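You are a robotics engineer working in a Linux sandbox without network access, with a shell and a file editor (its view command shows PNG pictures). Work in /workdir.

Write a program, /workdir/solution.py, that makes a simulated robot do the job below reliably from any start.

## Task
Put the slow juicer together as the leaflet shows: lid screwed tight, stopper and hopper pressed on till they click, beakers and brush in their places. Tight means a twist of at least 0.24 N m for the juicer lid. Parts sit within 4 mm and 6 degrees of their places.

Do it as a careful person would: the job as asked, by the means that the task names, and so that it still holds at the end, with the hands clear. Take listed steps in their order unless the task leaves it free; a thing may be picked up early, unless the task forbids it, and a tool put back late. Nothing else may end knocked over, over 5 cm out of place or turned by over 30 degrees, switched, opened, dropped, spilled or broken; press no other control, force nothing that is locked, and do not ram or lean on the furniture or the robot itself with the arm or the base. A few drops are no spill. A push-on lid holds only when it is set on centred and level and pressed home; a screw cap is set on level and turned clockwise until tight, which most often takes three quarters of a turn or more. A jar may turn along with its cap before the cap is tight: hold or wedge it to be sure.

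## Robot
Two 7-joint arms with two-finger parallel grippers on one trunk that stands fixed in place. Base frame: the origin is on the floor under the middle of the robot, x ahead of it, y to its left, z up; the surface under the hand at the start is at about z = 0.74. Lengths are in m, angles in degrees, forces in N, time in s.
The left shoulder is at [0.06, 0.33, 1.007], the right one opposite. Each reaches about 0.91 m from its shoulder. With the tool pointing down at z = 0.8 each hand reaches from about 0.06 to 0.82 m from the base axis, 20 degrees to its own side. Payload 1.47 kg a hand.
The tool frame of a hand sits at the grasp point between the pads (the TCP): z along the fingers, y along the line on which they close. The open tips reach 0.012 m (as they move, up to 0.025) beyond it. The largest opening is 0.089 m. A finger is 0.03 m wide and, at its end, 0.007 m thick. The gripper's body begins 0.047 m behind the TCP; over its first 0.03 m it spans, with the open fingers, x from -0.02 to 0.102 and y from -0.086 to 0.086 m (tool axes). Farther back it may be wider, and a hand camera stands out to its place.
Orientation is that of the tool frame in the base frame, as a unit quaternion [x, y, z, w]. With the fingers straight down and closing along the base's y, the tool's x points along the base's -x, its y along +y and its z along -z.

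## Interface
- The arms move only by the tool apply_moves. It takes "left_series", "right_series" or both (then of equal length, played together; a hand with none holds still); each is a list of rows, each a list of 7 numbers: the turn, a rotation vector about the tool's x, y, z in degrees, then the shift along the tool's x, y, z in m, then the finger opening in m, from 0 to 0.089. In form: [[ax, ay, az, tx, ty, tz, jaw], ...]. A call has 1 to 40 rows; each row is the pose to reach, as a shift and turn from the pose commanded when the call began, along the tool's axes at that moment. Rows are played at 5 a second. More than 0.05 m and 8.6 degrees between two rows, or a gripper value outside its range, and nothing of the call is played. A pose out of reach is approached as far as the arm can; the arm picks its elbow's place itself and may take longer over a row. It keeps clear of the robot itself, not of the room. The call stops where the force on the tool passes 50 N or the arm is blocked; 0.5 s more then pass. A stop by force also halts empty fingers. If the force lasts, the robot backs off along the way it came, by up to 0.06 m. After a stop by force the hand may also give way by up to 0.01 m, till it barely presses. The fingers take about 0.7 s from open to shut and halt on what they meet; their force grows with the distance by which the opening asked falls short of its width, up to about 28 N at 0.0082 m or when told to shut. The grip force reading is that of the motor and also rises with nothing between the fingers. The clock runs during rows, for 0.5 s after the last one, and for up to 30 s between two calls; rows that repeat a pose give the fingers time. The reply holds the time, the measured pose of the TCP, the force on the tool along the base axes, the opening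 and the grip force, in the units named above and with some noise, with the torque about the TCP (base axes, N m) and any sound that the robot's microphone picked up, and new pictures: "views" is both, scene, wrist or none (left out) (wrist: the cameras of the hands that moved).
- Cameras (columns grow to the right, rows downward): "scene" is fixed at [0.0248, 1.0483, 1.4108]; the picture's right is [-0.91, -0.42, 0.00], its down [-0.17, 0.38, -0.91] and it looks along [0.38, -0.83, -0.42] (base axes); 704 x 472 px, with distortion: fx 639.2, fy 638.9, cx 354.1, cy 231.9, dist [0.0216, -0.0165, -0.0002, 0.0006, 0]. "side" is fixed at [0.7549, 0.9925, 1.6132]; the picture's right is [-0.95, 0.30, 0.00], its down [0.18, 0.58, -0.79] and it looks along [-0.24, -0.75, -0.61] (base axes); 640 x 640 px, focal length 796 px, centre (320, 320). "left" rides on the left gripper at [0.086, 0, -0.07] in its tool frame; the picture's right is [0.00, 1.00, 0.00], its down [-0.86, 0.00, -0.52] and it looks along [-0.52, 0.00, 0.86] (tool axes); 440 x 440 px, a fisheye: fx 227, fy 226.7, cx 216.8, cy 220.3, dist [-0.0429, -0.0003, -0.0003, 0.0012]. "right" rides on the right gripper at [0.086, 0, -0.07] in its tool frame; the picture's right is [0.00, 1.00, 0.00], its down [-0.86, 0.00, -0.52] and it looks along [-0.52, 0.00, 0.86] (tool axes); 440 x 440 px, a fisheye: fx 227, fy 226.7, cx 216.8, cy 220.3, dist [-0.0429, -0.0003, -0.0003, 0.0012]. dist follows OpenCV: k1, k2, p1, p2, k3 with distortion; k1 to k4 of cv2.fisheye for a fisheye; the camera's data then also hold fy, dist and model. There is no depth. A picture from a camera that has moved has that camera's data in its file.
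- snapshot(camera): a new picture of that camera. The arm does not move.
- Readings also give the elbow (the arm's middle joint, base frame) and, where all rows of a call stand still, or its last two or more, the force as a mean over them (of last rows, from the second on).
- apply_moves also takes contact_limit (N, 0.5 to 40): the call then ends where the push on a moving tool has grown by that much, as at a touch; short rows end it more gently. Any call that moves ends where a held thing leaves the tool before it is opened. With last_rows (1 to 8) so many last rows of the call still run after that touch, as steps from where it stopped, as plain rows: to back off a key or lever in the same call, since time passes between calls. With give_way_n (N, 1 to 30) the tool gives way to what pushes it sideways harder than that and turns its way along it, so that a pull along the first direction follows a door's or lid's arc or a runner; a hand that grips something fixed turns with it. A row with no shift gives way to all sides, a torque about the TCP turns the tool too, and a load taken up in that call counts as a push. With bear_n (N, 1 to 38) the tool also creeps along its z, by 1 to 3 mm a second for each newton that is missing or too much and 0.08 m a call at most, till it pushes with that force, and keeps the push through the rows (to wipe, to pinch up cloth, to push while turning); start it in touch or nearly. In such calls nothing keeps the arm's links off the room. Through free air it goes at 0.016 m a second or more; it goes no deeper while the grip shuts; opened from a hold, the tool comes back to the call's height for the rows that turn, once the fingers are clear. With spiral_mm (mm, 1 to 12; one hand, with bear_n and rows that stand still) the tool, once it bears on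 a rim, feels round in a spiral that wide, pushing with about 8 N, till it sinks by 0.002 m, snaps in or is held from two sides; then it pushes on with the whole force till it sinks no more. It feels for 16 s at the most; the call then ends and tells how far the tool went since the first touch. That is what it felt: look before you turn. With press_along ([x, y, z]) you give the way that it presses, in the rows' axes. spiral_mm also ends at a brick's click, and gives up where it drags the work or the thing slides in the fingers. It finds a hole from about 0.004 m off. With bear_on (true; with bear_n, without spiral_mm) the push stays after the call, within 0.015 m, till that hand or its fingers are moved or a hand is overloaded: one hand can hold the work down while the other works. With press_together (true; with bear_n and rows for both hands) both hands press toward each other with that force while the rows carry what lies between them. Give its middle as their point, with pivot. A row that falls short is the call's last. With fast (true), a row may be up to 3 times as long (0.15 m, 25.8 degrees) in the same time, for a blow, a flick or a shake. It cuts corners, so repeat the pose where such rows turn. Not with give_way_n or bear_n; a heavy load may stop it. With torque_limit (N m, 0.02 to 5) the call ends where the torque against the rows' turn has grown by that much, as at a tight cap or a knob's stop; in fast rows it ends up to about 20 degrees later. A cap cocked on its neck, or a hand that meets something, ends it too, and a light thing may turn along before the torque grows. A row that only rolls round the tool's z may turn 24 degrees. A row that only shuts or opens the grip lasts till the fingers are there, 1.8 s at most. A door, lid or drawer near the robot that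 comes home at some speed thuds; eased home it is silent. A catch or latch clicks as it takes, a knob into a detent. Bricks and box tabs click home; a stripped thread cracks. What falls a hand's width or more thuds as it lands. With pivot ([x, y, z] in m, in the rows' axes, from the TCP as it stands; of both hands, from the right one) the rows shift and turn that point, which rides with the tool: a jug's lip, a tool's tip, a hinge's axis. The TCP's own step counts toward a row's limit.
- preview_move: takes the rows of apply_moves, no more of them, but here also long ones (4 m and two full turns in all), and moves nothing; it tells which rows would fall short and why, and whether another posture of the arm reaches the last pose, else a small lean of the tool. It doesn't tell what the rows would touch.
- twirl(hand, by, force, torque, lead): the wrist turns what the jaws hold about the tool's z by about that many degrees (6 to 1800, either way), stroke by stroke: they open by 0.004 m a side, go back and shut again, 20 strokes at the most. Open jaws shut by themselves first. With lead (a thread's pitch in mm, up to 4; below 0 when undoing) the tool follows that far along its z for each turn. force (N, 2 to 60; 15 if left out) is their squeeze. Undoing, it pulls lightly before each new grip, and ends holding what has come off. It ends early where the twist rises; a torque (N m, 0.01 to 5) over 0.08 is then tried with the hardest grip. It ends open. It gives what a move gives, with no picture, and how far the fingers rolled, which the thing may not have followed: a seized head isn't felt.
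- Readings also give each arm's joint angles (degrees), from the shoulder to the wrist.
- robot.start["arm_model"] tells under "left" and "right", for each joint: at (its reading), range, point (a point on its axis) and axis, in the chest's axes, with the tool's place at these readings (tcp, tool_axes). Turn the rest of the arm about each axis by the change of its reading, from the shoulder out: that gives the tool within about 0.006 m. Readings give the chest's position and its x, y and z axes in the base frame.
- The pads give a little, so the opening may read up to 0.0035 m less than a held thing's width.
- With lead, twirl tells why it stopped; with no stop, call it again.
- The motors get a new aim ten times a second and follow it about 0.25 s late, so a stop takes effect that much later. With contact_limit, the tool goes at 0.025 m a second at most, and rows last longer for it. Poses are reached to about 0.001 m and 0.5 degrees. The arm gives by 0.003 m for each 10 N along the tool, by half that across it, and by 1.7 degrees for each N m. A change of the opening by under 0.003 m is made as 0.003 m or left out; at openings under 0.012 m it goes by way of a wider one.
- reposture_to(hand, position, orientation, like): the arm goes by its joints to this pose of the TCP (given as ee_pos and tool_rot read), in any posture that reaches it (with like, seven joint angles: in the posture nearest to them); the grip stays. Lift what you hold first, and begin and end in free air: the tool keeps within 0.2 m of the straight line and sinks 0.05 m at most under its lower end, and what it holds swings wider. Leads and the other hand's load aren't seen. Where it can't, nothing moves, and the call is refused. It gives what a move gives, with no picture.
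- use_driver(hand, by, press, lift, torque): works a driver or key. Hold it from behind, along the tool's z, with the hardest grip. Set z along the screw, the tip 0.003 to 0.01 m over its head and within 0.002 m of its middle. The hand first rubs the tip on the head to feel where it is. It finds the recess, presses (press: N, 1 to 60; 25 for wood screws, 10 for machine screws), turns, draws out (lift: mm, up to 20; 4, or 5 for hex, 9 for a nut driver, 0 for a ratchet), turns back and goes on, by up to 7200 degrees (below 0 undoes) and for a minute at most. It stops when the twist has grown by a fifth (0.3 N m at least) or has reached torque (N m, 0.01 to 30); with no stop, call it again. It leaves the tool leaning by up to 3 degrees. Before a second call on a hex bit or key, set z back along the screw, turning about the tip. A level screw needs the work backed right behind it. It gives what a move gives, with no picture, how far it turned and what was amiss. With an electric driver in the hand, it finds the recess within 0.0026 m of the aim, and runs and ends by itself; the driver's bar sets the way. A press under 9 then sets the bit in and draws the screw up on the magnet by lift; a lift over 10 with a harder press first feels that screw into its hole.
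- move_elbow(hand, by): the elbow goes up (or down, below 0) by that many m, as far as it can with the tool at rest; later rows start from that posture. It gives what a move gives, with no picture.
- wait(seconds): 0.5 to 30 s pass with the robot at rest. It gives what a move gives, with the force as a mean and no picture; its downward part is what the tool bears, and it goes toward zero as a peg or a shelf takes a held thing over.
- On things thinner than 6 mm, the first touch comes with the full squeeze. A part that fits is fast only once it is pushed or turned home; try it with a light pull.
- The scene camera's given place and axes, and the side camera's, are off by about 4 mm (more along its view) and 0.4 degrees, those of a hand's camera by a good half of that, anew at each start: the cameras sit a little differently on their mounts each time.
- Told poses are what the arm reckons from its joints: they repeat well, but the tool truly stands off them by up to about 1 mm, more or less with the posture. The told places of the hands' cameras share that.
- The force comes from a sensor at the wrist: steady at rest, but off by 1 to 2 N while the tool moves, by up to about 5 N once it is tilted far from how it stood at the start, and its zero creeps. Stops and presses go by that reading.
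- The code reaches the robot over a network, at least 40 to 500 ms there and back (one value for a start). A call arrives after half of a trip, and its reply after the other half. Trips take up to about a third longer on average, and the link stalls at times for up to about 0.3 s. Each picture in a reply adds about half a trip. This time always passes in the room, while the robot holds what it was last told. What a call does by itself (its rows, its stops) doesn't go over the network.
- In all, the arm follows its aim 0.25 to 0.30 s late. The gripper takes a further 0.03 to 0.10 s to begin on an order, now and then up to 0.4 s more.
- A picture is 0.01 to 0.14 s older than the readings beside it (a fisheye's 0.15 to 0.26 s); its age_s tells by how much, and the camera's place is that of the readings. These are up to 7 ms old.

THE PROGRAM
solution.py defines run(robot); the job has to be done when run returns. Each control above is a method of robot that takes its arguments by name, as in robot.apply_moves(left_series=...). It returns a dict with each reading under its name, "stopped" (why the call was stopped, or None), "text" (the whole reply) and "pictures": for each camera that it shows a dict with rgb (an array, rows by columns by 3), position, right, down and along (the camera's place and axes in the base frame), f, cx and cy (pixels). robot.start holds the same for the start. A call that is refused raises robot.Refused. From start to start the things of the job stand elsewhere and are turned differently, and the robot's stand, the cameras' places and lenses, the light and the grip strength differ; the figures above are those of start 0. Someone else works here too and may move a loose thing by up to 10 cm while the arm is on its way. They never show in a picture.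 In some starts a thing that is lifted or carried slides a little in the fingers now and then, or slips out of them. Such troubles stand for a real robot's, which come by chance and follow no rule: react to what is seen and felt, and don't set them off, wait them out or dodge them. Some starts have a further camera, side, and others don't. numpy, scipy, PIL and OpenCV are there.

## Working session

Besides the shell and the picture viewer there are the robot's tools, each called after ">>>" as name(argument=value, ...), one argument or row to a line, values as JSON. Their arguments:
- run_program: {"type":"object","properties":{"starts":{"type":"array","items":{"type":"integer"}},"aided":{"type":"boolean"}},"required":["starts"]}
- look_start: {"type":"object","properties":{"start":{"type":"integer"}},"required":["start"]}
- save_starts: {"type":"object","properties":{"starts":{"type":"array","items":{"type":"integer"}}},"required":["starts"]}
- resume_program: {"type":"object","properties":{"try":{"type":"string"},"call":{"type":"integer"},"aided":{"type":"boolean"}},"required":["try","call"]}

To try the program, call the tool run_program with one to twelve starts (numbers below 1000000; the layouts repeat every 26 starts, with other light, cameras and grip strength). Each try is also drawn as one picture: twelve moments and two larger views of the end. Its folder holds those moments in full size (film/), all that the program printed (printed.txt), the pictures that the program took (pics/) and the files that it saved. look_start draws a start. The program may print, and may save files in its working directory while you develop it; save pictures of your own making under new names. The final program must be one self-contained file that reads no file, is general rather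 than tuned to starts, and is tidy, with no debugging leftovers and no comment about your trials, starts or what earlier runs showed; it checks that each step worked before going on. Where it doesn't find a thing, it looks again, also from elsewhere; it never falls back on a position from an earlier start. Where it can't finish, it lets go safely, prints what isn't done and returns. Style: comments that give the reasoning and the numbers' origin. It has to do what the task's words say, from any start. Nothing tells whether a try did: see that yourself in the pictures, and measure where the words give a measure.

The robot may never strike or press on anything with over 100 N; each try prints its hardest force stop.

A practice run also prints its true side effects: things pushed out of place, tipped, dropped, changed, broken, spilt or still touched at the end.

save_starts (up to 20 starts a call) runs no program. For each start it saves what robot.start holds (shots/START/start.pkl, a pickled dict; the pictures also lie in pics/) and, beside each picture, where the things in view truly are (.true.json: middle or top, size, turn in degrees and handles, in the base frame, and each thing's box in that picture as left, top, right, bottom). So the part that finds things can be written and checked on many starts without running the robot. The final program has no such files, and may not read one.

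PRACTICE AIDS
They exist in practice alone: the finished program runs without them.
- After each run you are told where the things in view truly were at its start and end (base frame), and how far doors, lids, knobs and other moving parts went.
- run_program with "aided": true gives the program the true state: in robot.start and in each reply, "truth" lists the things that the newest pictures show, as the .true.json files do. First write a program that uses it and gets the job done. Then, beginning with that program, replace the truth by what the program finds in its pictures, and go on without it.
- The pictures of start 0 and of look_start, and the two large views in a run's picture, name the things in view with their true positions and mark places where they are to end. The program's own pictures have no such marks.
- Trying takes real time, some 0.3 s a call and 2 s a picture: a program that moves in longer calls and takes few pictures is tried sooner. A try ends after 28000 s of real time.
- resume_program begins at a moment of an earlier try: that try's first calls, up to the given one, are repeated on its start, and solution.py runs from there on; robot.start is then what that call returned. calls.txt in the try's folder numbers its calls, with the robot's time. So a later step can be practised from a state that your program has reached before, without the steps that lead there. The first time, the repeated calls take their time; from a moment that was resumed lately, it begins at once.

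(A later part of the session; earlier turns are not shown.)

```bash
cd /workdir && cat src/40_sight.py src/45_search.py
```

```text
# ---------------------------------------------------------------------------
# Sight: the edges that a solid should show are laid over a hand camera's
# picture, and its pose is changed until they match the picture's own edges.
# ---------------------------------------------------------------------------

TABLE_SPOTS = np.array([(x, y, TABLE) for x in np.arange(0.22, 0.8, 0.02)
                        for y in np.arange(-0.45, 0.45, 0.02)])


def sample(image, pixels, method=cv2.INTER_LINEAR):
    """The image at an n x m array of pixels; 0 outside of it."""
    return cv2.remap(image, pixels.astype(np.float32), None, method)


def likeness(tint, colour):
    """How much each tint is like a colour. Shade and gloss halve or double brightness and hue.

    The stronger a hue, the better it tells a part on its own, even in the deep shade of a nook.
    """
    hue = colour[1:]
    strength = np.clip(tint[..., 1:] @ hue / (hue @ hue + 1e-6), 0.5, 2)
    off_hue = norm(tint[..., 1:] - strength[..., None] * hue) / (0.05 + 0.1 * norm(hue))
    off_light = (tint[..., 0] - colour[0]) / (0.45 + 1.5 * norm(hue))
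    return np.float32(np.exp(-(off_hue ** 2 + off_light ** 2) / 2))


class View:
    """One picture of a hand's fisheye camera, less what the balls over that hand cover."""

    def __init__(self, picture, mount, tool, balls):
        self.picture, self.tool = picture, tool
        axes = np.column_stack([picture[key] for key in ("right", "down", "along")])
        self.told = pose(picture["position"], Rotation.from_matrix(axes).as_matrix())
        self.remount(mount)
        self.image = cv2.GaussianBlur(np.float32(picture["rgb"]), (0, 0), 0.7)
        self.usable = self.beside_hand(balls)
        # Edge direction as a doubled angle, so that light-dark and dark-light count alike.
        # Its length levels off at 1 from about 3 grey values a pixel, which is above the grain.
        gx, gy = (cv2.Scharr(self.image, -1, k, 1 - k) / 32 for k in (1, 0))
        xx, yy, xy = (np.mean(product, 2) for product in (gx * gx, gy * gy, gx * gy))
        self.flow = np.dstack([xx - yy, 2 * xy]) * (self.usable / (xx + yy + 5))[..., None]
        self.rough_flow = cv2.GaussianBlur(self.flow, (0, 0), 2.0)
        # Colours are taken against the grey table's, which cancels the light and the cast.
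        table = self.project(TABLE_SPOTS[self.shows(TABLE_SPOTS)])
        grey = np.median(sample(self.image, table[None]) if len(table) else self.image, (0, 1))
        r, g, b = np.moveaxis(np.log((self.image + 8) / (grey + 8)), 2, 0)
        self.tint = np.dstack([(r + g + b) / 3, r - g, b - g])

    def remount(self, mount):
        """Allow for the camera sitting off its told place by this shift and turn."""
        self.T = self.told @ small(mount)
        self.eye = self.T[:3, 3]

    def from_tool(self, tool):
        """The same camera with the hand elsewhere, to tell what it would show from there."""
        view = copy(self)
        view.T = tool @ inverse(self.tool) @ self.T
        view.eye = view.T[:3, 3]
        return view

    def project(self, P):
        lens, Q = self.picture, (P - self.eye) @ self.T[:3, :3]
        out = np.hypot(Q[..., 0], Q[..., 1]) + 1e-9
        angle = np.arctan2(out, Q[..., 2])
        scale = angle * np.polyval([*lens["dist"][::-1], 1], angle ** 2) / out
        return Q[..., :2] * scale[..., None] * (lens["f"], lens["fy"]) + (lens["cx"], lens["cy"])

    def beside_hand(self, balls):
        """1 where the picture shows the room: in the lens's circle, and off the own hand."""
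        lens, mask = self.picture, np.zeros(self.image.shape[:2], np.uint8)
        cv2.circle(mask, (int(lens["cx"]), int(lens["cy"])), int(1.04 * lens["f"]), 1, -1)
        mask[:2] = mask[-2:] = mask[:, :2] = mask[:, -2:] = 0
        middles = carry(self.tool, balls[:, :3])
        for middle, (u, v), (_, _, z, radius) in zip(middles, self.project(middles), balls):
            if z > CAMERA_AT[2]:
                size = lens["f"] * (radius + 2 * MM) / norm(middle - self.eye)
                cv2.circle(mask, (round(u), round(v)), round(size), 0, -1)
        return np.float32(cv2.morphologyEx(mask, cv2.MORPH_OPEN, np.ones((11, 11), np.uint8)))

    def shows(self, P, others=()):
        """Whether points are in the picture, and not behind any (solid, pose) of the others."""
        u, v = np.clip(self.project(P) + 0.5, 0, len(self.usable) - 1).astype(int).T
        shown = self.usable[v, u] > 0
        for solid, T in others:
            back = inverse(T)
            shown[shown] = ~solid.hides(carry(back, P[shown]), carry(back, self.eye)[0])
        return shown

    def edges(self, solid, T, others=()):
        """The solid's edges that this picture should show, some four pixels apart."""
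        eye = carry(inverse(T), self.eye)[0]
        P, D = solid.edges(eye, np.clip(norm(eye - solid.middle) / 60, 2 * MM, 5 * MM))
        shown = self.shows(carry(T, P), others)
        return P[shown], D[shown]

    def lay(self, P, D, T):
        """Pixels and directions in the picture of edges at a pose, or at a stack of poses."""
        pixels = self.project(carry(T, P))
        return pixels, unit(self.project(carry(T, P + D * MM)) - pixels)

    def agreement(self, pixels, way, rough):
        flow = sample(self.rough_flow if rough else self.flow, pixels)
        u, v = way[..., 0], way[..., 1]
        return np.sum(flow[..., 0] * (v * v - u * u) - flow[..., 1] * (2 * u * v), -1)

    def support(self, P, D, poses, rough=False):
        """For each pose, how many of the edge points lie on an edge that runs their way."""
        return self.agreement(*self.lay(P, D, poses), rough)

    def shifted(self, P, shifts):
        """Pixels of points after each of many short shifts, taken as linear for speed."""
        rates = (self.project(P + MM * np.eye(3)[:, None]) - self.project(P)) / MM
        return np.float32(self.project(P)) + np.tensordot(np.float32(shifts), np.float32(rates), 1)

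    def without(self, things, others):
        """A copy with the edges of known things wiped out, so that nothing else can claim them."""
        view, keep = copy(self), np.ones_like(self.usable)
        for solid, T in things:
            pixels, way = self.lay(*self.edges(solid, T, others), T)
            strokes = np.stack([pixels - 2 * way, pixels + 2 * way], 1)
            cv2.polylines(keep, np.int32(strokes + 0.5), False, 0, 4)
        view.flow = self.flow * keep[..., None]
        view.rough_flow = cv2.GaussianBlur(view.flow, (0, 0), 2.0)
        return view

    def shade(self, part, T, others):
        """The likeness to a part's colour at each spot of it that should show."""
        P = carry(T, part.spots)
        tints = sample(self.tint, self.project(P)[None])[0]
        return likeness(tints, part.colour)[self.shows(P, others)]

    def match(self, P, D, T, window):
        """The picture's edge within a window (pixels) of each point: place, normal, weight."""
        pixels, way = self.lay(P, D, T)
        normal, offsets = way[:, ::-1] * [1, -1], np.arange(-window - 1, window + 1.1, 0.5)
        line = pixels[:, None] + offsets[:, None] * normal[:, None]
        colours = sum(sample(self.image, line + k * way[:, None], cv2.INTER_CUBIC)
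                      for k in (-1.2, 0, 1.2)) / 3
        slope = norm(colours[:, 2:] - colours[:, :-2]) / np.sqrt(3)
        offsets, inner = offsets[2:-2], slope[:, 1:-1]
        peak = (inner >= slope[:, 2:]) & (inner > slope[:, :-2])
        best = np.argmax(peak * np.sqrt(inner) * np.exp(-(offsets / window) ** 2), 1)
        each = np.arange(len(P))
        before, at, after = (slope[each, best + k] for k in range(3))
        found = peak[each, best]
        bend = np.minimum(before - 2 * at + after, -1e-6)       # a parabola through the peak
        offset = offsets[best] + found * (before - after) / bend / 4
        return pixels + offset[:, None] * normal, normal, found * np.clip((at - 1) / 5, 0, 1)


def least_squares(misses, weights, x, spread):
    """The x that makes misses(x) (pixels) small, with outliers played down.

    Each x is expected within its spread of 0. Neighbouring edge points err alike, so a
    point counts as if it were good to one pixel only.
    """
    free = np.flatnonzero(spread)
    x = np.array(x, float)
    for _ in range(3):
        miss = misses(x)
        J = np.column_stack([(misses(x + 1e-5 * (np.arange(len(x)) == k)) - miss) / 1e-5
                             for k in free])
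        w = weights / (1 + (miss / 0.7) ** 2)
        x[free] -= np.linalg.solve(J.T @ (J * w[:, None]) + np.diag(spread[free] ** -2.0),
                                   J.T @ (w * miss) + x[free] / spread[free] ** 2)
    return x


def twist(x=0.0, y=0.0, z=0.0, about_x=0.0, about_y=0.0, about_z=0.0):
    """Shifts (mm) and turns (degrees) as small() takes them; of lists, every combination."""
    grid = np.stack(np.meshgrid(x, y, z, about_x, about_y, about_z), -1).reshape(-1, 6)
    return np.squeeze(grid * np.repeat([MM, np.pi / 180], 3))


def steps(reach, step):
    return np.arange(-reach, reach + step / 2, step)


def scatter(seen, frame, local, spread):
    """The offset that the pictures bear out best, from ever closer scatters round the best."""
    random, count = np.random.default_rng(0), sum(len(P) for _, P, _ in seen)
    skip, best = count // 200 + 1, np.zeros((1, 6))
    for width in (1.3, 0.6, 0.3, 0.15):
        draws = 40 * np.count_nonzero(spread) ** 2
        tries = np.vstack([np.zeros(6), best,
                           random.choice(best, draws)
                           + width * spread * random.normal(size=(draws, 6))])
        poses = frame @ small(tries) @ local
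        merit = sum(view.support(P[::skip], D[::skip], poses, width > 0.5) for view, P, D in seen)
        # The fewer points there are, the less they can speak for an unlikely offset.
        doubt = norm(tries / (spread + 1e-9)) ** 2 / min(count, 300)
        best = tries[np.argsort(doubt - merit * skip / count)[:12]]
    return best[0]


def fit(views, solid, T, others, frame, spread):
    """Match a solid that is thought to be at T; it may be off by the spread along frame's axes.

    Gives its pose, the share of its edge points that the pictures bear out, and their number.
    """
    seen = [(view, *view.edges(solid, T, others)) for view in views]
    seen = [entry for entry in seen if len(entry[1]) > 5]
    count = sum(len(P) for _, P, _ in seen)
    if not count:
        return T, 0.0, 0
    local = inverse(frame) @ T
    x = scatter(seen, frame, local, spread)
    for window in (3, 2, 1.5):
        found = [view.match(P, D, frame @ small(x) @ local, window) for view, P, D in seen]

        def misses(x):
            moved = frame @ small(x) @ local
            return np.concatenate([np.sum((view.project(carry(moved, P)) - pixels) * normal, 1)
                                   for (view, P, _), (pixels, normal, _) in zip(seen, found)])

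        x = least_squares(misses, np.concatenate([f[2] for f in found]), x, spread)
    T = frame @ small(x) @ local
    return T, sum(view.support(P, D, T[None])[0] for view, P, D in seen) / count, count


def rough_mount(view):
    """How a camera sits off its told place, to 1 mm, from where it sees its open fingers."""
    whole = View(view.picture, np.zeros(6), view.tool, np.zeros((0, 4)))
    seen = fit([whole], OPEN_PADS, view.tool, [], whole.T, twist(3, 3, 7))[0]
    return np.r_[(view.tool - seen)[:3, 3] @ whole.T[:3, :3], 0, 0, 0]


def calibrate(views, mount, things):
    """A camera's mount more closely, from its views of (solid, pose) things.

    Only the true mount lets each thing stand at one spot in the views from all sides.
    """
    spread = np.concatenate([twist(3, 3, 3, 0.3, 0.3, 0.3)]     # as the task gives the mounts
                            + [twist(5, 5, about_z=3)] * len(things))
    x = np.r_[mount, np.zeros(6 * len(things))]
    seen = [(view, k, *view.edges(*thing, things[:k] + things[k + 1:]))
            for view in views for k, thing in enumerate(things)]
    seen = [entry for entry in seen if len(entry[2]) > 10]

    def arrange(x):
        for view in views:
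            view.remount(x[:6])
        return np.array([T for _, T in things]) @ small(x[6:].reshape(-1, 6))

    for window in (3, 2, 1.5, 1.5):
        poses = arrange(x)
        found = [view.match(P, D, poses[k], window) for view, k, P, D in seen]

        def misses(x):
            moved = arrange(x)
            return np.concatenate([np.sum((view.project(carry(moved[k], P)) - pixels) * normal, 1)
                                   for (view, k, P, _), (pixels, normal, _) in zip(seen, found)])

        x = least_squares(misses, np.concatenate([f[2] for f in found]), x, spread)
    arrange(x)
    return x[:6]


# ---------------------------------------------------------------------------
# Finding a part anywhere: colour and unexplained edges narrow down where to
# try its own edges, and the spots where those match best are fitted closely.
# ---------------------------------------------------------------------------

CELL = 0.06                               # a part's edges look much the same within such a cube
SLIDES = twist(steps(30, 4), steps(30, 4))[:, :3]
SHIFTS = twist(steps(27, 6), steps(27, 6), steps(27, 6))[:, :3]
# Directions of a part's axis, spread over the sphere some 20 degrees apart by the golden angle.
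ATTITUDES = np.array([turn("z", 137.5 * k) @ turn("y", np.degrees(np.arccos(1 - k / 49.5)))
                      for k in range(100)])


Find = namedtuple("Find", "merit T")
PLAIN, FAINT = 1.0, 0.8                   # a part that is there has a merit of 1.1 to 2.2


def likeliest(finds):
    return max(finds, key=lambda find: find.merit, default=Find(0, None))


def mean_shade(views, part, T, others):
    return np.concatenate([view.shade(part, T, others) for view in views] + [[0]]).mean()


def tinged(shade):
    """1 where a part's colour shows at all, falling to 0 where it does not."""
    return np.minimum(1, shade / 0.15)


def is_lying(T):
    return 20 < tilt_of(T) < 160


def any_way_round(rests):
    return np.array([spin @ rest for rest in rests
                     for spin in (SPINS if is_lying(rest) else SPINS[:1])])


def middle_of(part, T):
    """The point half way up a part's axis."""
    return carry(T, part.solid.middle * UP)[0]


def nearest_views(views, point, count, others=()):
    showing = [view for view in views if view.shows(point[None])[0]]
    return sorted(showing, key=lambda view: norm(view.eye - point)
                  - view.shows(point[None], others)[0])[:count]


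def edge_score(views, solid, T, poses):
    """The share of the edges, as they show at T, that the views bear out at each of the poses."""
    seen = [(view, *view.edges(solid, T)) for view in views]
    count = sum(len(P) for _, P, _ in seen)
    skip = count // 400 + 1
    support = (view.support(P[::skip], D[::skip], poses) for view, P, D in seen if len(P))
    return sum(support, np.zeros(len(poses))) * skip / (count + 10)


def tuft_stripes(views, T):
    """How plainly the cross stripes of the tufts show where a brush at T has its bristles."""
    spots = T @ small(twist(y=(7, 9, 11), z=range(82, 110)))
    return sum(view.support(np.zeros((1, 3)), np.eye(3)[1], spots).clip(0).mean() for view in views)


def spin_to_match(views, part, T):
    """T turned about the part's own axis to where its spouts, ribs or bristles show."""
    near = nearest_views(views, middle_of(part, T), 4)
    if part is BRUSH and is_lying(T) and abs(T[2, 1]) < 1e-6:          # on either side of its head
        return max(T @ SPINS[::12], key=lambda side: tuft_stripes(near, side))
    if not part.period:
        return T
    spins, tries = T @ SPINS[:part.period // 15], small(twist(about_z=steps(6, 3)))
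    scores = np.array([edge_score(near, part.solid, spin, spin @ tries) for spin in spins])
    k, j = np.unravel_index(scores.argmax(), scores.shape)
    return spins[k] @ tries[j]


def mouth_shade(views, T, others):
    """How plainly a beaker's top end is hollow; below 0 if it is flat.

    A mouth is darker inside than on its rim, by a tenth at least. A foot is lit evenly.
    """
    top, shade = T @ shift(z=JUICE.solid.height), 0.0
    rings = [carry(top, radius * MM * SPINS[:, :3, 0]) for radius in (27, 15)]
    for view in views:
        shown = [P[view.shows(P, others)] for P in rings]
        if min(map(len, shown)) > 12 and unit(view.eye - top[:3, 3]) @ top[:3, 2] > 0.2:
            rim, inside = (np.median(sample(view.tint, view.project(P[None]))[..., 0])
                           for P in shown)
            shade += np.clip(rim - inside - 0.1, -0.2, 0.2)
    return shade


def end_to_match(views, part, T, others):
    """End for end a beaker has much the same edges; T, turned over if the shade calls for it."""
    if part not in (JUICE, PULP):
        return T
    over = T @ shift(z=part.solid.height) @ turn("x", 180)
    return over if mouth_shade(views, over, others) > mouth_shade(views, T, others) + 0.05 else T


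class Sighting:
    """A part matched near the pose T, from which it may be off by the spread along frame's axes."""

    def __init__(self, views, part, T, others, frame, spread):
        self.T, self.score, self.count = fit(views, part.solid, T, others, frame, spread)
        self.shown = self.count >= 15
        if part is STOPPER:               # it has too few edges to be told by them alone
            self.score *= tinged(mean_shade(views, part, self.T, others))

    @property
    def sure(self):
        """A part that is there bears out over half of its edges; clutter reaches a third."""
        return self.shown and self.score > 0.38


def sight_resting(views, part, T, others, reach, spin=4):
    """Match a part that may have slid (mm) and turned a little on what it rests on."""
    return Sighting(views, part, T, others, pose(middle_of(part, T)),
                    twist(reach, reach, about_z=spin if part.period or is_lying(T) else 0))


def sight_either(views, part, T, others, frame, close, wide):
    """Match within the close spread, unless the wide one clearly does better."""
    near, far = (Sighting(views, part, T, others, frame, spread) for spread in (close, wide))
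    far = Sighting(views, part, far.T, others, frame, wide / 3)     # its edges as they now show
    far.score -= 0.03 + 0.4 / np.sqrt(far.count + 1)                # what freedom gains by chance
    return far if far.score > near.score else near


class Search:
    """A search for one part in views; `fresh` are the same without the edges of the others."""

    def __init__(self, part, views, others, fresh=None):
        self.part, self.views, self.others = part, views, others
        self.fresh = fresh or [view.without(others, others) for view in views]
        self.hues = {view: np.dstack([likeness(view.tint, part.colour) * view.usable, view.usable])
                     for view in self.fresh}
        self.outline = cache(self.outline)

    def outline(self, distance, tilt):
        """Some 60 points of the body's edges, seen from so many cm and degrees off its axis."""
        body = self.part.body
        P, D = body.edges(body.middle * UP + turn("y", tilt)[:3, 2] * distance / 100, 3 * MM)
        return P[::len(P) // 70 + 1], D[::len(P) // 70 + 1]

    def shade(self, views, T, shifts):
        """How much of the part's colour shows where it would be after each of the shifts."""
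        P = carry(T, self.part.spots)
        hue, seen = sum(sample(self.hues[view], view.shifted(P, shifts)).sum(1)
                        for view in views).T
        return hue / (seen + 5)

    def guess(self, views, T, shifts):
        """The best of the shifts from T, by a quick look at outline and colour."""
        support, count = np.zeros(len(shifts)), 10
        for view in views:
            x, y, z = carry(inverse(T), view.eye)[0] - self.part.body.middle * UP
            tilt = np.degrees(np.arctan2(np.hypot(x, y), z))
            P, D = self.outline(5 * round(norm([x, y, z]) * 20), 4 * round(tilt / 4))
            if not len(P):                            # the camera would be inside it
                continue
            facing = T @ turn("z", np.degrees(np.arctan2(y, x)))
            pixels = view.shifted(carry(facing, P), shifts)
            ways = np.float32(view.lay(P, D, facing)[1])
            support += view.agreement(pixels, ways, rough=shifts is SHIFTS)
            count = count + sample(view.usable, pixels).sum(1)
        best = np.argsort(-support / count)[:20]
        shade = self.shade(views, T, shifts[best])
        merit = ((support / count)[best] + 0.2 * shade) * tinged(shade)
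        return Find(merit.max(), pose(shifts[best[merit.argmax()]]) @ T)

    def promise(self, cells):
        """Unexplained edges in the part's colour at a cell's best quarter, in all views but one."""
        quarters, amounts = np.vstack(cells[:, None] + twist((-15, 15), (-15, 15))[:, :3]), []
        for view in self.fresh:
            hue = cv2.dilate(self.hues[view][..., 0], None)
            edges = cv2.blur(norm(view.rough_flow) * hue, (9, 9))
            pixels = view.project(quarters[:, None] + SHIFTS[::13] * (0.7, 0.7, 1))
            shown = view.shows(quarters, self.others)
            amounts.append(np.where(shown, sample(edges, pixels).max(1), np.nan))
        amounts = np.sort(amounts, 0)
        second = np.fmax(amounts[0], amounts[min(1, len(amounts) - 1)])
        return np.nan_to_num(second).reshape(-1, 4).max(1)

    def can_rest(self, solid, T, slack):
        """Whether a solid at T is in nothing else, and is borne on all sides of its middle."""
        P = carry(T, solid.points)
        gaps = np.min([P[:, 2] - TABLE] + [other.distance(carry(inverse(at), P))
                                           for other, at in self.others], 0)
        reaches = (P[gaps < slack] - middle_of(self.part, T)) @ SPINS[:, :3, 0].T
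        return np.mean(gaps < -1 * MM) < 0.15 and reaches.max(0, initial=-1).min() > -2 * slack

    def examine(self, T, close):
        """A close match near T, and its merit. The part may lean on something."""
        part, near = self.part, nearest_views(self.views, middle_of(self.part, T), 5)
        for _ in range(2 if part.period else 1):
            T = spin_to_match(near, part, T)
            seen = Sighting(near, part, T, self.others, pose(middle_of(part, T)), close)
            T = seen.T
        wide = close if part is BASE else twist(4, 4, 7, 7, 7, 4)
        freed = sight_either(near, part, T, self.others, pose(middle_of(part, T)), close / 2, wide)
        at_rest = (one for one in (freed, seen) if self.can_rest(part.solid, one.T, 6 * MM))
        seen = next(at_rest, None)
        fresh = nearest_views(self.fresh, middle_of(part, T), 5)
        if not (fresh and seen and seen.sure):
            return Find(0, T)
        # Most of its edges have to be its own, unless nearly all match, and its colour has to show.
        _, own, _ = fit(fresh, part.solid, seen.T, self.others, seen.T, twist(0.1))
        own = max(own, 2 * seen.score - 1)
        shade = mean_shade(fresh, part, seen.T, self.others)
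        merit = (own > 0.3) * tinged(shade) * (seen.score + own + 0.5 * shade)
        return Find(merit, seen.T)

    def near(self, T):
        return self.examine(T, twist(2, 2, 2, 2, 2, 5))

    def best(self, cells, poses, shifts, close):
        """The likeliest find at one of the poses, shifted to one of the cells."""
        guesses = []
        count = 36 + 100 // len(poses) + len(cells) // 16       # some 10 to 40 s of computing
        for cell in cells[np.argsort(-self.promise(cells))[:count]]:
            if near := nearest_views(self.fresh, cell, 4, self.others):
                guesses += [self.guess(near, pose(cell) @ T, shifts) for T in poses]
        guesses.sort(key=lambda guess: -guess.merit)
        guesses = list(islice((guess for guess in guesses[:400]
                               if self.can_rest(self.part.body, guess.T, 12 * MM)), 8))
        return likeliest(self.examine(guess.T, close) for guess in guesses
                         if guess.merit > 0.75 * guesses[0].merit)

    def on_table(self, cells, rests):
        """cells: their middles, all at one height."""
        poses = shift(z=-cells[0, 2]) @ any_way_round(rests)
        return self.best(cells, poses, SLIDES, twist(4, 4, about_z=5))

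    def level(self, cells):
        """The part may lie on or in something as it would on the table."""
        poses = [pose(-middle_of(self.part, T)) @ T for T in any_way_round(self.part.rests)]
        return self.best(cells, poses, SHIFTS, twist(4, 4, 4, about_z=5))

    def anyhow(self, cells):
        """The part may lean on something, at any angle."""
        poses = ATTITUDES @ shift(z=-self.part.solid.middle[2])
        return self.best(cells, poses, SHIFTS, twist(4, 4, 4, 7, 7, 7))

    def closely(self, T):
        """The best account of a part that seems to be at T. Freer poses gain more by chance."""
        cell = middle_of(self.part, T)[None]
        finds = [self.on_table(cell, self.part.rests), self.level(cell), self.near(T),
                 self.anyhow(cell)]
        merit, T = finds[np.argmax([find.merit - 0.04 * k for k, find in enumerate(finds)])]
        return Find(merit, end_to_match(self.views, self.part, T, self.others) if merit else T)
```

```bash
cd /workdir && cat src/30_parts.py src/65_plans.py; cat dev/show.py dev/at.py dev/sb.py
```

```text
# ---------------------------------------------------------------------------
# The juicer. Shapes (mm) and colours were measured in close pictures, places
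# follow the leaflet. A part's frame is at the middle of its foot, z up; the
# base's and the bowl's x runs from JUICE to PULP.
# ---------------------------------------------------------------------------

AROUND = np.arange(0, 360, 15)            # sides from which a part may be taken
SPINS = np.array([turn("z", side) for side in AROUND])


class Grip:
    """Where the pads take a part (mm), and all the tool poses that do so.

    The pads close along y on the point (0, out, height), with their tips `bite` beyond it.
    A part too wide for the jaws is taken by its wall, which may lean. The tool may pitch
    about the closing line, as this leaves the pads flat on the part; the first pitch is best.
    Height and bite may be given for each pitch. A lug is taken in a frame of its own.
    """

    def __init__(self, width, height, bite, pitches=(0, 15, 30, 45), out=0, lean=0, spare=20,
                 lug=None):
        self.width, self.open = width * MM, min(OPEN, (width + spare) * MM)
        self.pivot = shift(z=tip_depth(self.width) - 10 * MM)        # what a part swings about
        self.by_wall = out > 0
        styles = [(rank, shift(0, out * MM, z * MM) @ turn("x", -lean) @ turn("z", flip)
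                   @ turn("y", sign * pitch) @ POINT_DOWN
                   @ shift(z=deep * MM - tip_depth(self.width)))
                  for rank, (pitch, z, deep) in enumerate(np.broadcast(pitches, height, bite))
                  for sign in ((1, -1) if pitch else (1,)) for flip in ((0, 180) if out else (0,))]
        self.rank = np.repeat([rank for rank, _ in styles], len(AROUND))
        self.tools = np.vstack([SPINS @ (T if lug is None else lug @ T) for _, T in styles])
        # A lug is at one side only; the other poses serve to set the part down turned.
        self.takes = np.tile((AROUND == 0) | (lug is None), len(styles))


class Part:
    """One part of the juicer.

    colour: brightness, red over green and blue over green, as logs of the ratio to the table's.
    grips: the usual one, then one for when it has fallen over, with the pads off the table.
    host, place: what it fits on, and where in that part's frame (mm). Heights over that place
    (mm): free, where it is clear of everything; meets, where it first has to fit; proud, where
    it rests until it is fastened; drop, where the fingers run out of room and let go.
    period: the turn after which it looks the same, 0 if it is round.
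    tilts: those at which it can rest on the table, the likeliest first.
    """

    def __init__(self, name, colour, pieces, grips=(), host=None, place=(0, 0, 0),
                 free=0, meets=0, proud=0, drop=0, period=0, tilts=(0,)):
        self.name, self.colour, self.grips, self.period = name, np.array(colour), grips, period
        self.host, self.place = host, pose(np.array(place) * MM)
        self.free, self.meets, self.proud, self.drop = np.array([free, meets, proud, drop]) * MM
        self.solid = Solid(*pieces)
        self.body = Solid(*(p for p in pieces if isinstance(p, Coil)
                            or isinstance(p, Lathe) and not p.at.any()))       # less lugs and ribs
        self.spots = self.body.points[::len(self.body.points) // 40 + 1]
        self.rests = [self.body.resting(tilt) if tilt else standing(0, 0) for tilt in tilts]
        # At the table a hand can turn a part over by 100 degrees; from there it topples by itself.
        self.lays = self.rests[:2] + [self.body.resting(80)] * (180 in tilts and tilts[1] < 70)


BEAKER_RING = [(31, 9, 0), (34, 9, 0), (34, 17.6), (31, 17.6)]
BASE = Part("base", (-1.1, 0.98, 0), [
    Block((-139.6, 139.6), (-77, 77), (0, 10)),
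    Lathe([(0, 9), (56.9, 10.6), (53.8, 95.6), (54.5, 104), (29.8, 104, 0), (29.8, 109.2),
           (5, 109.2, 0), (5, 149), (0, 151)]),
    Lathe(BEAKER_RING, (96, 0)), Lathe(BEAKER_RING, (-96, 0)),
    Lathe([(8.9, 10, 0), (12.7, 10.6), (12.7, 40), (8.9, 40)], (56, -60.3)),
    Block((-17.3, 17.3), (46.5, 72), (10, 109)),
    Block((-17, -8), (57.5, 73), (109, 134)), Block((8, 17), (57.5, 73), (109, 134))],
    period=360)
BEAKER = [Lathe([(0, 0), (28.5, 0), (29, 70), (26, 70), (26, 3, 0), (0, 3)])]
BEAKER_GRIPS = [Grip(58, 52, 10), Grip(58, (40, 35, 30, 25), 10, (60, 90, 120, 135))]
JUICE = Part("juice beaker", (0, 0.01, -0.03), BEAKER, BEAKER_GRIPS,
             BASE, (-96, 0, 12), free=26, meets=6, tilts=(0, 90, 180))
PULP = Part("pulp beaker", (-1.0, -0.5, -0.5), BEAKER, BEAKER_GRIPS,
            BASE, (96, 0, 12), free=26, meets=6, tilts=(0, 90, 180))
SIEVE = Part("foam sieve", (-0.25, 0, 0.02), [
    Lathe([(0, 0), (21, 0), (24.5, 17, 0), (29.5, 17.5), (29.5, 27), (21.8, 27), (21.8, 17),
           (18, 2, 0), (0, 2)])],
    [Grip(59, 22, 6), Grip(59, (22, 6.5, 2.5), (9, 9, 16), (70, 120, 142))],
    JUICE, (0, 0, 52), free=38, meets=18, drop=4, tilts=(0, 64, 180))
BOWL = Part("juicing bowl", (-0.35, -0.05, 0.05), [
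    Lathe([(6, 0, 0), (52, 0), (52, 12), (52, 62), (49, 62), (49, 12.5), (6, 12.5)]),
    Block((-86, -50), (-10.7, 10.7), (8, 21)), Block((50, 81.2), (-13.5, 13.5), (11, 25.6)),
    Block((-6.1, 6.1), (50, 70.7), (14.5, 27.5)),
    Lathe([(0, 21), (3.8, 21), (3.8, 31), (0, 31)], (-74.4, 0))],
    [Grip(5, 50, (12, 12, 8, 3), out=49.5),
     Grip(12, 20, (0, 2), (135, 160), lug=turn("z", 90) @ shift(x=66 * MM))],
    BASE, (0, 0, 105), free=66, meets=46, period=360, tilts=(0, 90, 180))
STOPPER = Part("spout stopper", (-0.6, 0.25, 0.45), [
    Lathe([(0, 12), (4, 12, 0), (4, 0), (8.8, 0), (8.8, 14, 0), (10.3, 17, 0), (10.3, 21),
           (5, 22, 0), (0, 22)])],
    [Grip(21, 18, 11), Grip(20, (7, 11, 11, 11, 12), (-5.5, 1, 6, 1, -4), (45, 65, 85, 105, 141))],
    BOWL, (-74.4, 0, 21.5), free=30, meets=10, proud=1.5, tilts=(0, 85, 180))
WIPER = Part("wiper frame", (-0.5, 0.55, -0.5), [
    Lathe([(40, 0), (46.5, 0), (46.5, 8), (40, 8)]),
    Lathe([(42, 47), (48, 47), (48, 61), (42, 61)]),
    *[Block((42, 46.5), (-4.5, 4.5), (8, 47), yaw) for yaw in (45, 135, 225, 315)]],
    [Grip(8, 54, 9, out=44), Grip(8, 4, 9, (135, 150), out=43)],
    BOWL, (0, 0, 12.5), free=70, meets=50, drop=6, period=90, tilts=(0, 88, 180))
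STRAINER = Part("strainer cone", (-0.85, 0, 0.01), [
    Lathe([(6, 0, 0), (26.5, 0), (39, 56, 0), (40.7, 56), (40.7, 71), (37, 71), (37, 56),
           (23.5, 3), (6, 3, 0)])],
    [Grip(81, 64, 6, (0, 6, 20, 35, 60)), Grip(63, 10, 6, (90, 120, 135)),
     Grip(4, 64, (6, 4, 2), (0, 15, 30), out=39, spare=16)],
    BASE, (0, 0, 117.5), free=80, meets=34, drop=6, tilts=(0, 76, 180))
AUGER = Part("auger", (-0.95, 0.31, -0.31), [
    Lathe([(0, 0), (18.9, 0), (18.1, 14, 0), (17.3, 54.5, 0), (15.7, 59.5, 0), (11, 65.5, 0),
           (10.5, 84), (0, 84)]),
    Coil((16, 9.8), (27.2, 54.3), 2.25, 3.7), Coil((10.5, 11.3), (22.2, 55.8), 2.25, 2.2)],
    [Grip(22, 76, (8, 6, 3, 0)), Grip(22, (80, 80, 77, 78), (8, 8, 2, 6), (60, 80, 80, 100))],
    BASE, (0, 0, 120.5), free=87, meets=30, period=360, tilts=(0, 78, 107))
LID = Part("juicer lid", (-0.52, -0.01, 0.04), [
    Lathe([(52, 0, 0), (56.2, 0), (56.2, 14), (54, 14, 0), (53.2, 35.4, 0), (50.2, 40, 0),
           (20.7, 40, 0), (20.7, 95), (17.3, 95), (17.3, 37, 0), (50, 34, 0)])],
    [Grip(42, 78, 10), Grip(42, 72, 8, (60, 75, 90, 115)), Grip(6, 5, 7, (165, 145), out=54)],
    BOWL, (0, 0, 52.3), free=66, meets=12, proud=2, tilts=(0, 119))
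HOPPER = Part("juicer hopper", (0.1, 0.02, -0.03), [
    Lathe([(21.5, 0), (25.5, 0), (25.5, 14, 0), (27, 16, 0), (45, 42), (42, 42), (24, 17),
           (17.5, 17), (17.5, 14, 0), (21.5, 14, 0)])],
    [Grip(4, 34, (8, 6, 4, 2), out=38, lean=35, spare=16), Grip(52, -2, 8, (120, 135, 142))],
    LID, (0, 0, 80.7), free=34, meets=14, proud=1.5, tilts=(0, 65, 180))
PUSHER = Part("food pusher", (-1.2, 0, 0), [
    Lathe([(0, 0), (15.4, 0), (15.4, 47.5, 0), (21.5, 49.4), (11.9, 50.5, 0), (11.9, 82, 0),
           (14.1, 87, 0), (14.1, 93.1, 0), (10.7, 96, 0), (0, 96)])],
    [Grip(28, 89, 12), Grip(28, 80, (0, 3, 9), (45, 60, 90))],
    HOPPER, (0, 0, -28), free=86, meets=45, tilts=(0, 83, 100))
# The brush lies flat and has to stand, so the hand leans 45 degrees one way, then the other.
BRUSH = Part("cleaning brush", (-0.5, -0.35, 0.48), [
    Lathe([(0, 0), (6.9, 0), (7.8, 24, 0), (7.8, 61, 0), (6.6, 78, 0), (0, 78)]),
    Block((-6.6, 6.6), (-5.7, 2.4), (76, 112)), Block((-4.9, 4.9), (2.4, 13.6), (80, 110))],
    [Grip(16, 47, -7, (45, 55, 35)), Grip(16, 47, (5, 0), (90, 70))],
    BASE, (56, -60.3, 12), free=48, meets=30, period=360, tilts=(90,))
BRUSH_HEAD = Grip(20, 98, 0, (40, 25, 55), spare=16)

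STEPS = (JUICE, PULP, SIEVE, BOWL, STOPPER, WIPER, STRAINER, AUGER, LID, HOPPER, PUSHER, BRUSH)

Touches = namedtuple("Touches", "tools rank jaw")


def fingertips(point, jaw, leans, spins, toe=0, sides=AROUND):
    """Tool poses that set the fingertips on a point (mm) turned round a part's axis.

    A leaning tool touches with its lower edge, so it is set back by toe mm for each degree.
    """
    choices = list(product(sides, leans, spins))
    tools = [turn("z", side) @ pose(np.array(point) * MM) @ turn("y", lean)
             @ shift(x=-toe * MM * lean) @ turn("z", spin) @ POINT_DOWN
             @ shift(z=-tip_depth(jaw)) for side, lean, spin in choices]
    return Touches(np.array(tools), np.array([lean / 10 for _, lean, _ in choices]), jaw)


ON_STOPPER = fingertips((0, 0, 22), 0, (0, 15, 25), (90, 270), toe=0.28)
# Half open, the fingers bear on both sides of the funnel, which centres them.
IN_HOPPER = fingertips((0, 0, 22), 0.03, (0, 10, 20), (0, 180), toe=0.35)
ON_BOWL = fingertips((51.5, 0, 62), 0, (20, 30, 40), (0, 180), sides=range(-90, 91, 15))


# ---------------------------------------------------------------------------
# Choosing an arm, a grip and a posture
# ---------------------------------------------------------------------------

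BACK = 0.045                              # this far back along its fingers a hand is off any part
LOW = 0.035                               # how high a part is carried over the bare table
PULLS = np.vstack([far * SPINS[:, :3, 0] for far in (0.07, 0.16)])     # out of a tight spot
SET_DOWN = 5 * MM                         # a part put aside may drop so far, to spare the fingers

Option = namedtuple("Option", "cost arm index q grip", defaults=[None])


def visits(tools, jaw, rise=0.0):
    """For each tool pose a hand's way: down from aloft, in along its fingers, and straight up."""
    back = tools @ shift(z=-BACK)
    return np.stack([aloft(back, hand_balls(jaw)), back, tools, shift(z=rise) @ tools], 1)


def rise_from(part, T):
    """How far a part has to go straight up from T; on the juicer, first out of what it is in."""
    return LOW + part.free * (part.solid.lowest(T) > TABLE + 8 * MM)


def spin_costs(part):
    """What it costs to put a part on its seat turned by each of AROUND from the leaflet's way.

    The bowl's lug fits one way only. The others would fit any way; the brush can be turned later.
    """
    off = np.abs(wrap(AROUND, part.period or 1))
    costs = {BOWL: np.where(off, np.inf, 0), WIPER: np.where(off, 4, 0), BRUSH: off / 60}
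    return costs.get(part, 0 * off)


def aside_costs(part, place):
    """The same for a place on the table, where no spout or bristle may point down."""
    return np.where(part.solid.lowest(place @ SPINS) > TABLE - 1.5 * MM, 0, np.inf)


class Planner:
    def __init__(self, world, arms):
        self.world, self.arms = world, arms
        self.random = np.random.default_rng(0)
        # So that tries at a step differ: the postures begun in, and chance added to all costs.
        self.tried, self.whim = [], 0.0

    def hand_cost(self, part, paths, jaw, last_jaw):
        """How tight these ways past a part are for the hand; infinite where it has no room."""
        palm = self.world.hand_gap(paths[:, 2], PALM_BALLS).clip(None, 0.02)
        fingers = np.where(palm > 3 * MM, AMPLE, 0)
        for k in range(paths.shape[1] - 1, 0, -1):
            live = fingers > 0
            poses = np.linspace(paths[live, k - 1], paths[live, k], 4, axis=1)
            balls = hand_balls(last_jaw if k == paths.shape[1] - 1 else jaw)
            gaps = self.world.hand_gap(poses, balls, part).min(1)
            fingers[live] = np.minimum(fingers[live], gaps)
        return np.where(fingers > 0.3 * MM,
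                        2 * (1 - fingers.clip(None, 0.01) / 0.01) + 2 * (1 - palm / 0.02), np.inf)

    def grip_visits(self, part, grip, T, tools):
        paths = visits(tools, grip.open, rise_from(part, T))
        return paths, self.hand_cost(part, paths, grip.open, grip.width)

    def touch_visits(self, part, touches):
        paths = visits(self.world.at[part] @ touches.tools, touches.jaw)
        return paths, self.hand_cost(part, paths, touches.jaw, touches.jaw) + touches.rank

    def reach(self, arm, paths, cost, other=None):
        q, cost = arm.reach(paths, cost, other)
        repeats = sum(norm(q - before) < 0.3 for by, before in self.tried if by is arm)
        return q, cost + 2 * repeats + self.whim * self.random.random(len(cost))

    def options(self, paths, cost, arms, other=None):
        """The paths that one of these arms can follow, best first."""
        found = []
        for arm in arms:
            q, costs = self.reach(arm, paths, cost, other)
            costs += 0.1 * norm(q - arm.q)
            found += [Option(costs[k], arm, k, q[k]) for k in np.flatnonzero(np.isfinite(costs))]
        return sorted(found, key=lambda option: option.cost)

    def access(self, part, T):
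        """For each arm and grip, the postures and costs of its tool poses on a part at T."""
        found = {}
        for order, grip in enumerate(part.grips):
            paths, cost = self.grip_visits(part, grip, T, T @ grip.tools)
            for arm in self.arms:
                found[arm, grip] = self.reach(arm, paths, cost + grip.rank / 2 + 1.5 * order)
        return found

    def link(self, here, there, spin_cost):
        """The best Option with which a part can be taken in one place and let go in another."""
        found, sides = [], len(AROUND)
        for (arm, grip), (q0, cost0) in here.items():
            # A grip arrives in the same style, from any side at the cost of that spin.
            (q1, cost1), each = there[arm, grip], np.arange(len(q0))[:, None]
            onward = each // sides * sides + (each + np.arange(sides)) % sides
            swing = norm(q1[onward] - q0[:, None])      # over half a turn, rows go the wrong way
            cost = np.where(grip.takes, cost0, np.inf) + 0.1 * norm(q0 - arm.q) + np.min(
                cost1[onward] + spin_cost + 0.3 * swing + 4 * (swing > 2.8), 1)
            found.append(Option(cost.min(), arm, cost.argmin(), q0[cost.argmin()], grip))
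        return min(found, key=lambda option: option.cost)

    def first_move(self, part):
        """How to take a part, and where to set it down for a new grip if no one grip will do."""
        world = self.world
        places = [world.at[part], *world.places_aside(part)]

        @cache
        def access(k, rise):
            return self.access(part, shift(z=rise) @ (world.seat(part) if k is None else places[k]))

        @cache
        def move(a, b):
            if b is None:
                return self.link(access(a, 0), access(b, part.proud + part.drop), spin_costs(part))
            return self.link(access(a, 0), access(b, SET_DOWN), aside_costs(part, places[b]))

        ways = [(0.0, [0])]
        for _ in range(3):
            ended = [(cost + move(way[-1], None).cost, way) for cost, way in ways]
            cost, way = min(ended, default=(np.inf, []))
            if cost < np.inf:
                return (move(0, way[1]), places[way[1]]) if way[1:] else (move(0, None), None)
            ways = [(cost + move(way[-1], k).cost, way + [k]) for cost, way in ways
                    for k in range(1, len(places)) if move(way[-1], k).cost < np.inf]
        return None, None

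    def pull_cost(self, part, pull):
        """How hard a part would be to take after a level shift; infinite if that is blocked."""
        world, T = self.world, self.world.at[part]
        swept = carry(T, part.solid.points) + 5 * MM * UP + np.linspace(0, pull, 10)[:, None]

        def meets(*without):
            gaps = world.gaps(swept, 0, *without).min(1)
            return gaps.min() < min(gaps[0], 3 * MM) - 2 * MM

        if meets(*(set(world.at) - world.fitted)):    # loose parts would only be pushed along
            return np.inf
        easiest = min(cost[grip.takes].min()
                      for (_, grip), (_, cost) in self.access(part, pose(pull) @ T).items())
        off_middle = norm((middle_of(part, T) + pull)[:2] - (0.45, 0))      # both hands reach there
        return min(easiest, 14) + 10 * meets(part) + 20 * off_middle

    def rakes(self, part, count=30000):
        """Ways, drawn by lot, for shut fingertips to come down behind a part and draw it clear."""
        T, lot, tips = self.world.at[part], self.random, finger_balls(0)
        low, middle, tips = part.solid.lowest(T), middle_of(part, T), tips[tips[:, 2] > 0.01]
        cost = np.array([self.pull_cost(part, pull) for pull in PULLS])
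        k = lot.choice(np.flatnonzero(cost <= cost.min() + 12), count)
        behind, beside, up, side, lean, spin = lot.uniform(
            (0, -4 * MM, 2 * MM, 0, 0, 0),
            (part.solid.size + 0.03, 4 * MM, middle[2] - low + 5 * MM, 360, 60, 360), (count, 6)).T
        tools = np.tile(np.eye(4), (count, 1, 1))
        attitudes = Rotation.from_euler("ZYZ", np.c_[side, lean, spin], degrees=True)
        along = unit(PULLS[k])
        tools[:, :3, :3] = attitudes.as_matrix()
        tools[:, :3, 3] = middle - behind[:, None] * along + beside[:, None] * np.cross(UP, along)
        tools = tools @ POINT_DOWN @ shift(z=-tip_depth(0))
        tools[:, 2, 3] += low + up - underside(tools, tips)
        # Within a short way it has to be the tips that meet the part.
        ahead = carry(tools, tips[:, :3]) + 0.014 * along[:, None]
        meet = np.flatnonzero(part.solid.distance(carry(inverse(T), ahead)).min(1) < 0)
        live = meet[self.world.hand_gap(tools[meet], hand_balls(0)) > 1 * MM][:600]
        ends = tools[live]
        ends[:, :3, 3] += PULLS[k[live]]
        paths = np.hstack([visits(tools[live], 0)[:, :3], visits(ends, 0)[:, 2::-1]])
        awkward = lean / 30 + 100 * (up + abs(beside))          # best is upright, low and central
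        return paths, self.hand_cost(part, paths, 0, 0) + (cost[k] + awkward)[live]

    def low_ways(self, start, goal, balls):
        """Ways between two tool poses, each as low as is clear, and their costs.

        A part that slips takes least harm from a short fall on the bare table, far from its edge.
        """
        share = np.linspace(0, 1, 22)
        straight = np.array([between(start, goal, s) for s in share])
        across = np.outer(np.sin(np.pi * share), [*np.cross(UP, (goal - start)[:3, 3]), 0, 0, 0])
        ways = np.array([small(bulge * across) @ straight for bulge in (0, 0.2, -0.2, 0.45, -0.45)])
        if abs(yaw := yaw_of(goal @ inverse(start))) > 120:     # the wrist may need the long way
            others = small(twist(about_z=-np.sign(yaw) * 360 * share)) @ ways
            others[..., 3] = ways[..., 3]
            ways = np.vstack([ways, others])
        gone = np.cumsum(norm(np.diff(ways[..., :2, 3], axis=1, prepend=ways[:, :1, :2, 3])), 1)
        ramps = 2 * np.abs(gone[:, None] - gone[..., None])
        at_start, at_goal = self.world.hand_gap(np.array([start, goal]), balls) - 3 * MM
        need = np.minimum(at_start + 0.2 * gone, at_goal + 0.2 * (gone[:, -1:] - gone))
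        need = need.clip(None, 0.025)                           # less only close to a tight end
        depth = ways[..., 2, 3] - underside(ways, balls)
        least = np.full(depth.shape, TABLE + LOW)
        least[:, [0, -1]] = underside(np.array([start, goal]), balls)
        height, tight = np.zeros(depth.shape), np.zeros(depth.shape, bool)
        for _ in range(30):
            before, height = height, np.max(least[:, None] - ramps, 2)
            ways[..., 2, 3], risen = height + depth, height > before
            if not risen.any():
                break
            tight[risen] = self.world.hand_gap(ways[risen], balls) < need[risen]
            least[tight] = height[tight] + 0.012
        risk = 0.05 + height - TABLE + 3 * np.maximum(0, 0.3 - ways[..., 0, 3])
        return ways, np.where(tight.any(1), np.inf, 30 * risk.mean(1) * gone[:, -1])

    def carriage(self, arm, paths, cost, choices):
        """The path to go on with after a carry, and the low way to its beginning, if any."""
        found, balls = [], arm.balls()
        turns = np.array([apart(arm.aim, path[0])[1] for path in paths])
        for k in sorted(choices, key=lambda k: cost[k] + turns[k] / 90):
            ways, risk = self.low_ways(arm.aim, paths[k, 0], balls)
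            onward = np.hstack([ways, np.tile(paths[k], (len(ways), 1, 1, 1))])
            strain = arm.follow(np.tile(arm.q, (len(ways), 1)), onward)
            j = np.argmin(risk + strain)
            if risk[j] + strain[j] < np.inf:
                total = cost[k] + turns[k] / 90 + risk[j] + strain[j]
                found.append((total, k, [*ways[j], paths[k, 0]]))
                if strain[j] < 1 or len(found) == 4:
                    break
        return min(found)[1:] if found else (None, None)

    def begin(self, options, jaw):
        """Travel to the best option that has a clear way to it, with the other arm at rest."""
        for _, arm, index, q, _ in options[:8]:
            self.tried.append((arm, q))
            arm.other.rest()
            if jaw != arm.jaw:
                arm.rise()
                arm.set_jaw(jaw)
            if arm.travel(q):
                return arm, index
        raise Setback("no hand can get there")
# show.py run i j k ... : wrist pictures (index into the run's log) with the believed edges drawn
import sys,glob; sys.path.insert(0,'/workdir/dev')
from common import truth,start,sheet,loadpics
for f in sorted(glob.glob('/workdir/src/*.py'))+['/workdir/dev/hooks.py']: exec(compile(open(f).read(),f,'exec'))
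import json
def load(run):
    run,_,st=str(run).partition('.')
    d=glob.glob(f'/workdir/runs/{int(run):03d}_start{st or "*"}')[0]; L=pickle.load(open(d+'/log.pkl','rb'))
    fs=[f for f in sorted(glob.glob(d+'/pics/*.png')) if f.endswith(('left.png','right.png'))]
    pos=[np.array(json.load(open(f[:-4]+'.json'))['position']) for f in fs]; i=0
    for l in L:
        while i<len(fs) and norm(pos[i]-l['cam']['position'])>2e-4: i+=1
        l['file']=fs[i] if i<len(fs) else None; i+=1
    return L
def view_of(l,mount=None):
    return View(dict(l['cam'],rgb=cv2.imread(l['file'])[...,::-1].copy()),l['mount'] if mount is None else mount,l['tool'],hand_balls(l['jaw']))
def scene_of(l):
    at={ALL[n]:T for n,T in l['at'].items()}
    if l['held']: at[ALL[l['held']]]=l['tool']@l['hold']
    return at
def draw(v,at,parts=None,k=1.5,focus=None,size=None,mask=True):
    size=size or int(440*k); c=np.array([220,220.])
    if focus is not None:
        a=v.project(carry(at[focus],focus.solid.points)); c=(a.min(0)+a.max(0))/2; k=size/((a.max(0)-a.min(0)).max()+24)
    M=np.array([[-k,0,size/2+k*c[0]],[0,-k,size/2+k*c[1]]])
    im=cv2.warpAffine(v.picture['rgb'][...,::-1],M,(size,size),flags=cv2.INTER_CUBIC); im=(255*(im/255.)**0.75).astype(np.uint8)
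    if mask: cv2.drawContours(im,cv2.findContours(np.uint8(cv2.warpAffine(v.usable,M,(size,size))>.5),cv2.RETR_LIST,cv2.CHAIN_APPROX_NONE)[0],-1,(255,0,255))
    for p in (at if parts is None else parts):
        P,D=v.edges(p.solid,at[p],[(o.solid,T) for o,T in at.items() if o is not p])
        if len(P):
            for q in v.project(carry(at[p],P))@M[:,:2].T+M[:,2]: cv2.circle(im,(int(round(q[0]*8)),int(round(q[1]*8))),6,(0,255,255),-1,cv2.LINE_AA,3)
    return im
if __name__=='__main__' and sys.argv[0].endswith('show.py'):
    L=load(sys.argv[1]); ims=[]
    for i in map(int,sys.argv[2:]):
        l=L[i]; im=draw(view_of(l),scene_of(l),k=1.4); cv2.putText(im,f"{i%len(L)} #{l['n']}",(4,16),0,0.6,(0,255,0)); ims.append(im)
    sheet(ims,min(3,len(ims)))
# at.py RUN.START#CALL ... : the looks at (or just after) these calls
exec(open('/workdir/dev/show.py').read())
ims=[]
for a in sys.argv[1:]:
    run,n=a.rstrip('r').split('#'); L=load(run); l=[l for l in L if l['n']>=int(n) and l['file']][0]
    im=draw(view_of(l),scene_of(l),[] if a[-1]=='r' else None,k=1.2,mask=False); cv2.putText(im,f"{run}#{l['n']}",(4,16),0,0.6,(0,255,0)); ims.append(im)
sheet(ims,min(3,len(ims)))
# sb.py PART RUN.START ... : the survey's search for one part, with the others at their true places
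exec(open('/workdir/dev/show.py').read())
class A: held=None
part=[p for n,p in ALL.items() if sys.argv[1] in n][0]
wrap_method(Search,'examine',lambda j,r,dt,T,*a:r[0] and print(f"   {brief(j.part,r[1])} merit={r[0]:.2f}"))
ims=[]
if len(sys.argv)<0: wrap_fn('tuft_stripes',lambda r,*a: print(' %.2f'%r,end=''))
for run in sys.argv[2:]:
    L=load(run)[:8]; tr=STATE['truth']=[t for l in L for t in l['truth']]; w=World(); sc=Scout(w,[],None); EX=[]
    views=[]
    for s in ('left','right'):
        vs=[view_of(l,np.zeros(6)) for l in L if l['side']==s]; m=np.median([rough_mount(v) for v in vs],0); [v.remount(m) for v in vs]; views+=vs
    sc.find_room(views)
    for p in FINDING_ORDER[:FINDING_ORDER.index(part)]: w.at[p]=true_pose(p,true_of(p,tr))
    fresh=[v.without(w.things(),w.things()) for v in views]; print(run)
    seen=Search(part,views,fresh,w.things()).on_table(sc.cells(),part.rests[:1])
    ims+=[draw(v,{part:seen.T},focus=part,size=220,mask=False) for v in nearest_views(views,seen.T[:3,3],4)]
sheet(ims,4)
```

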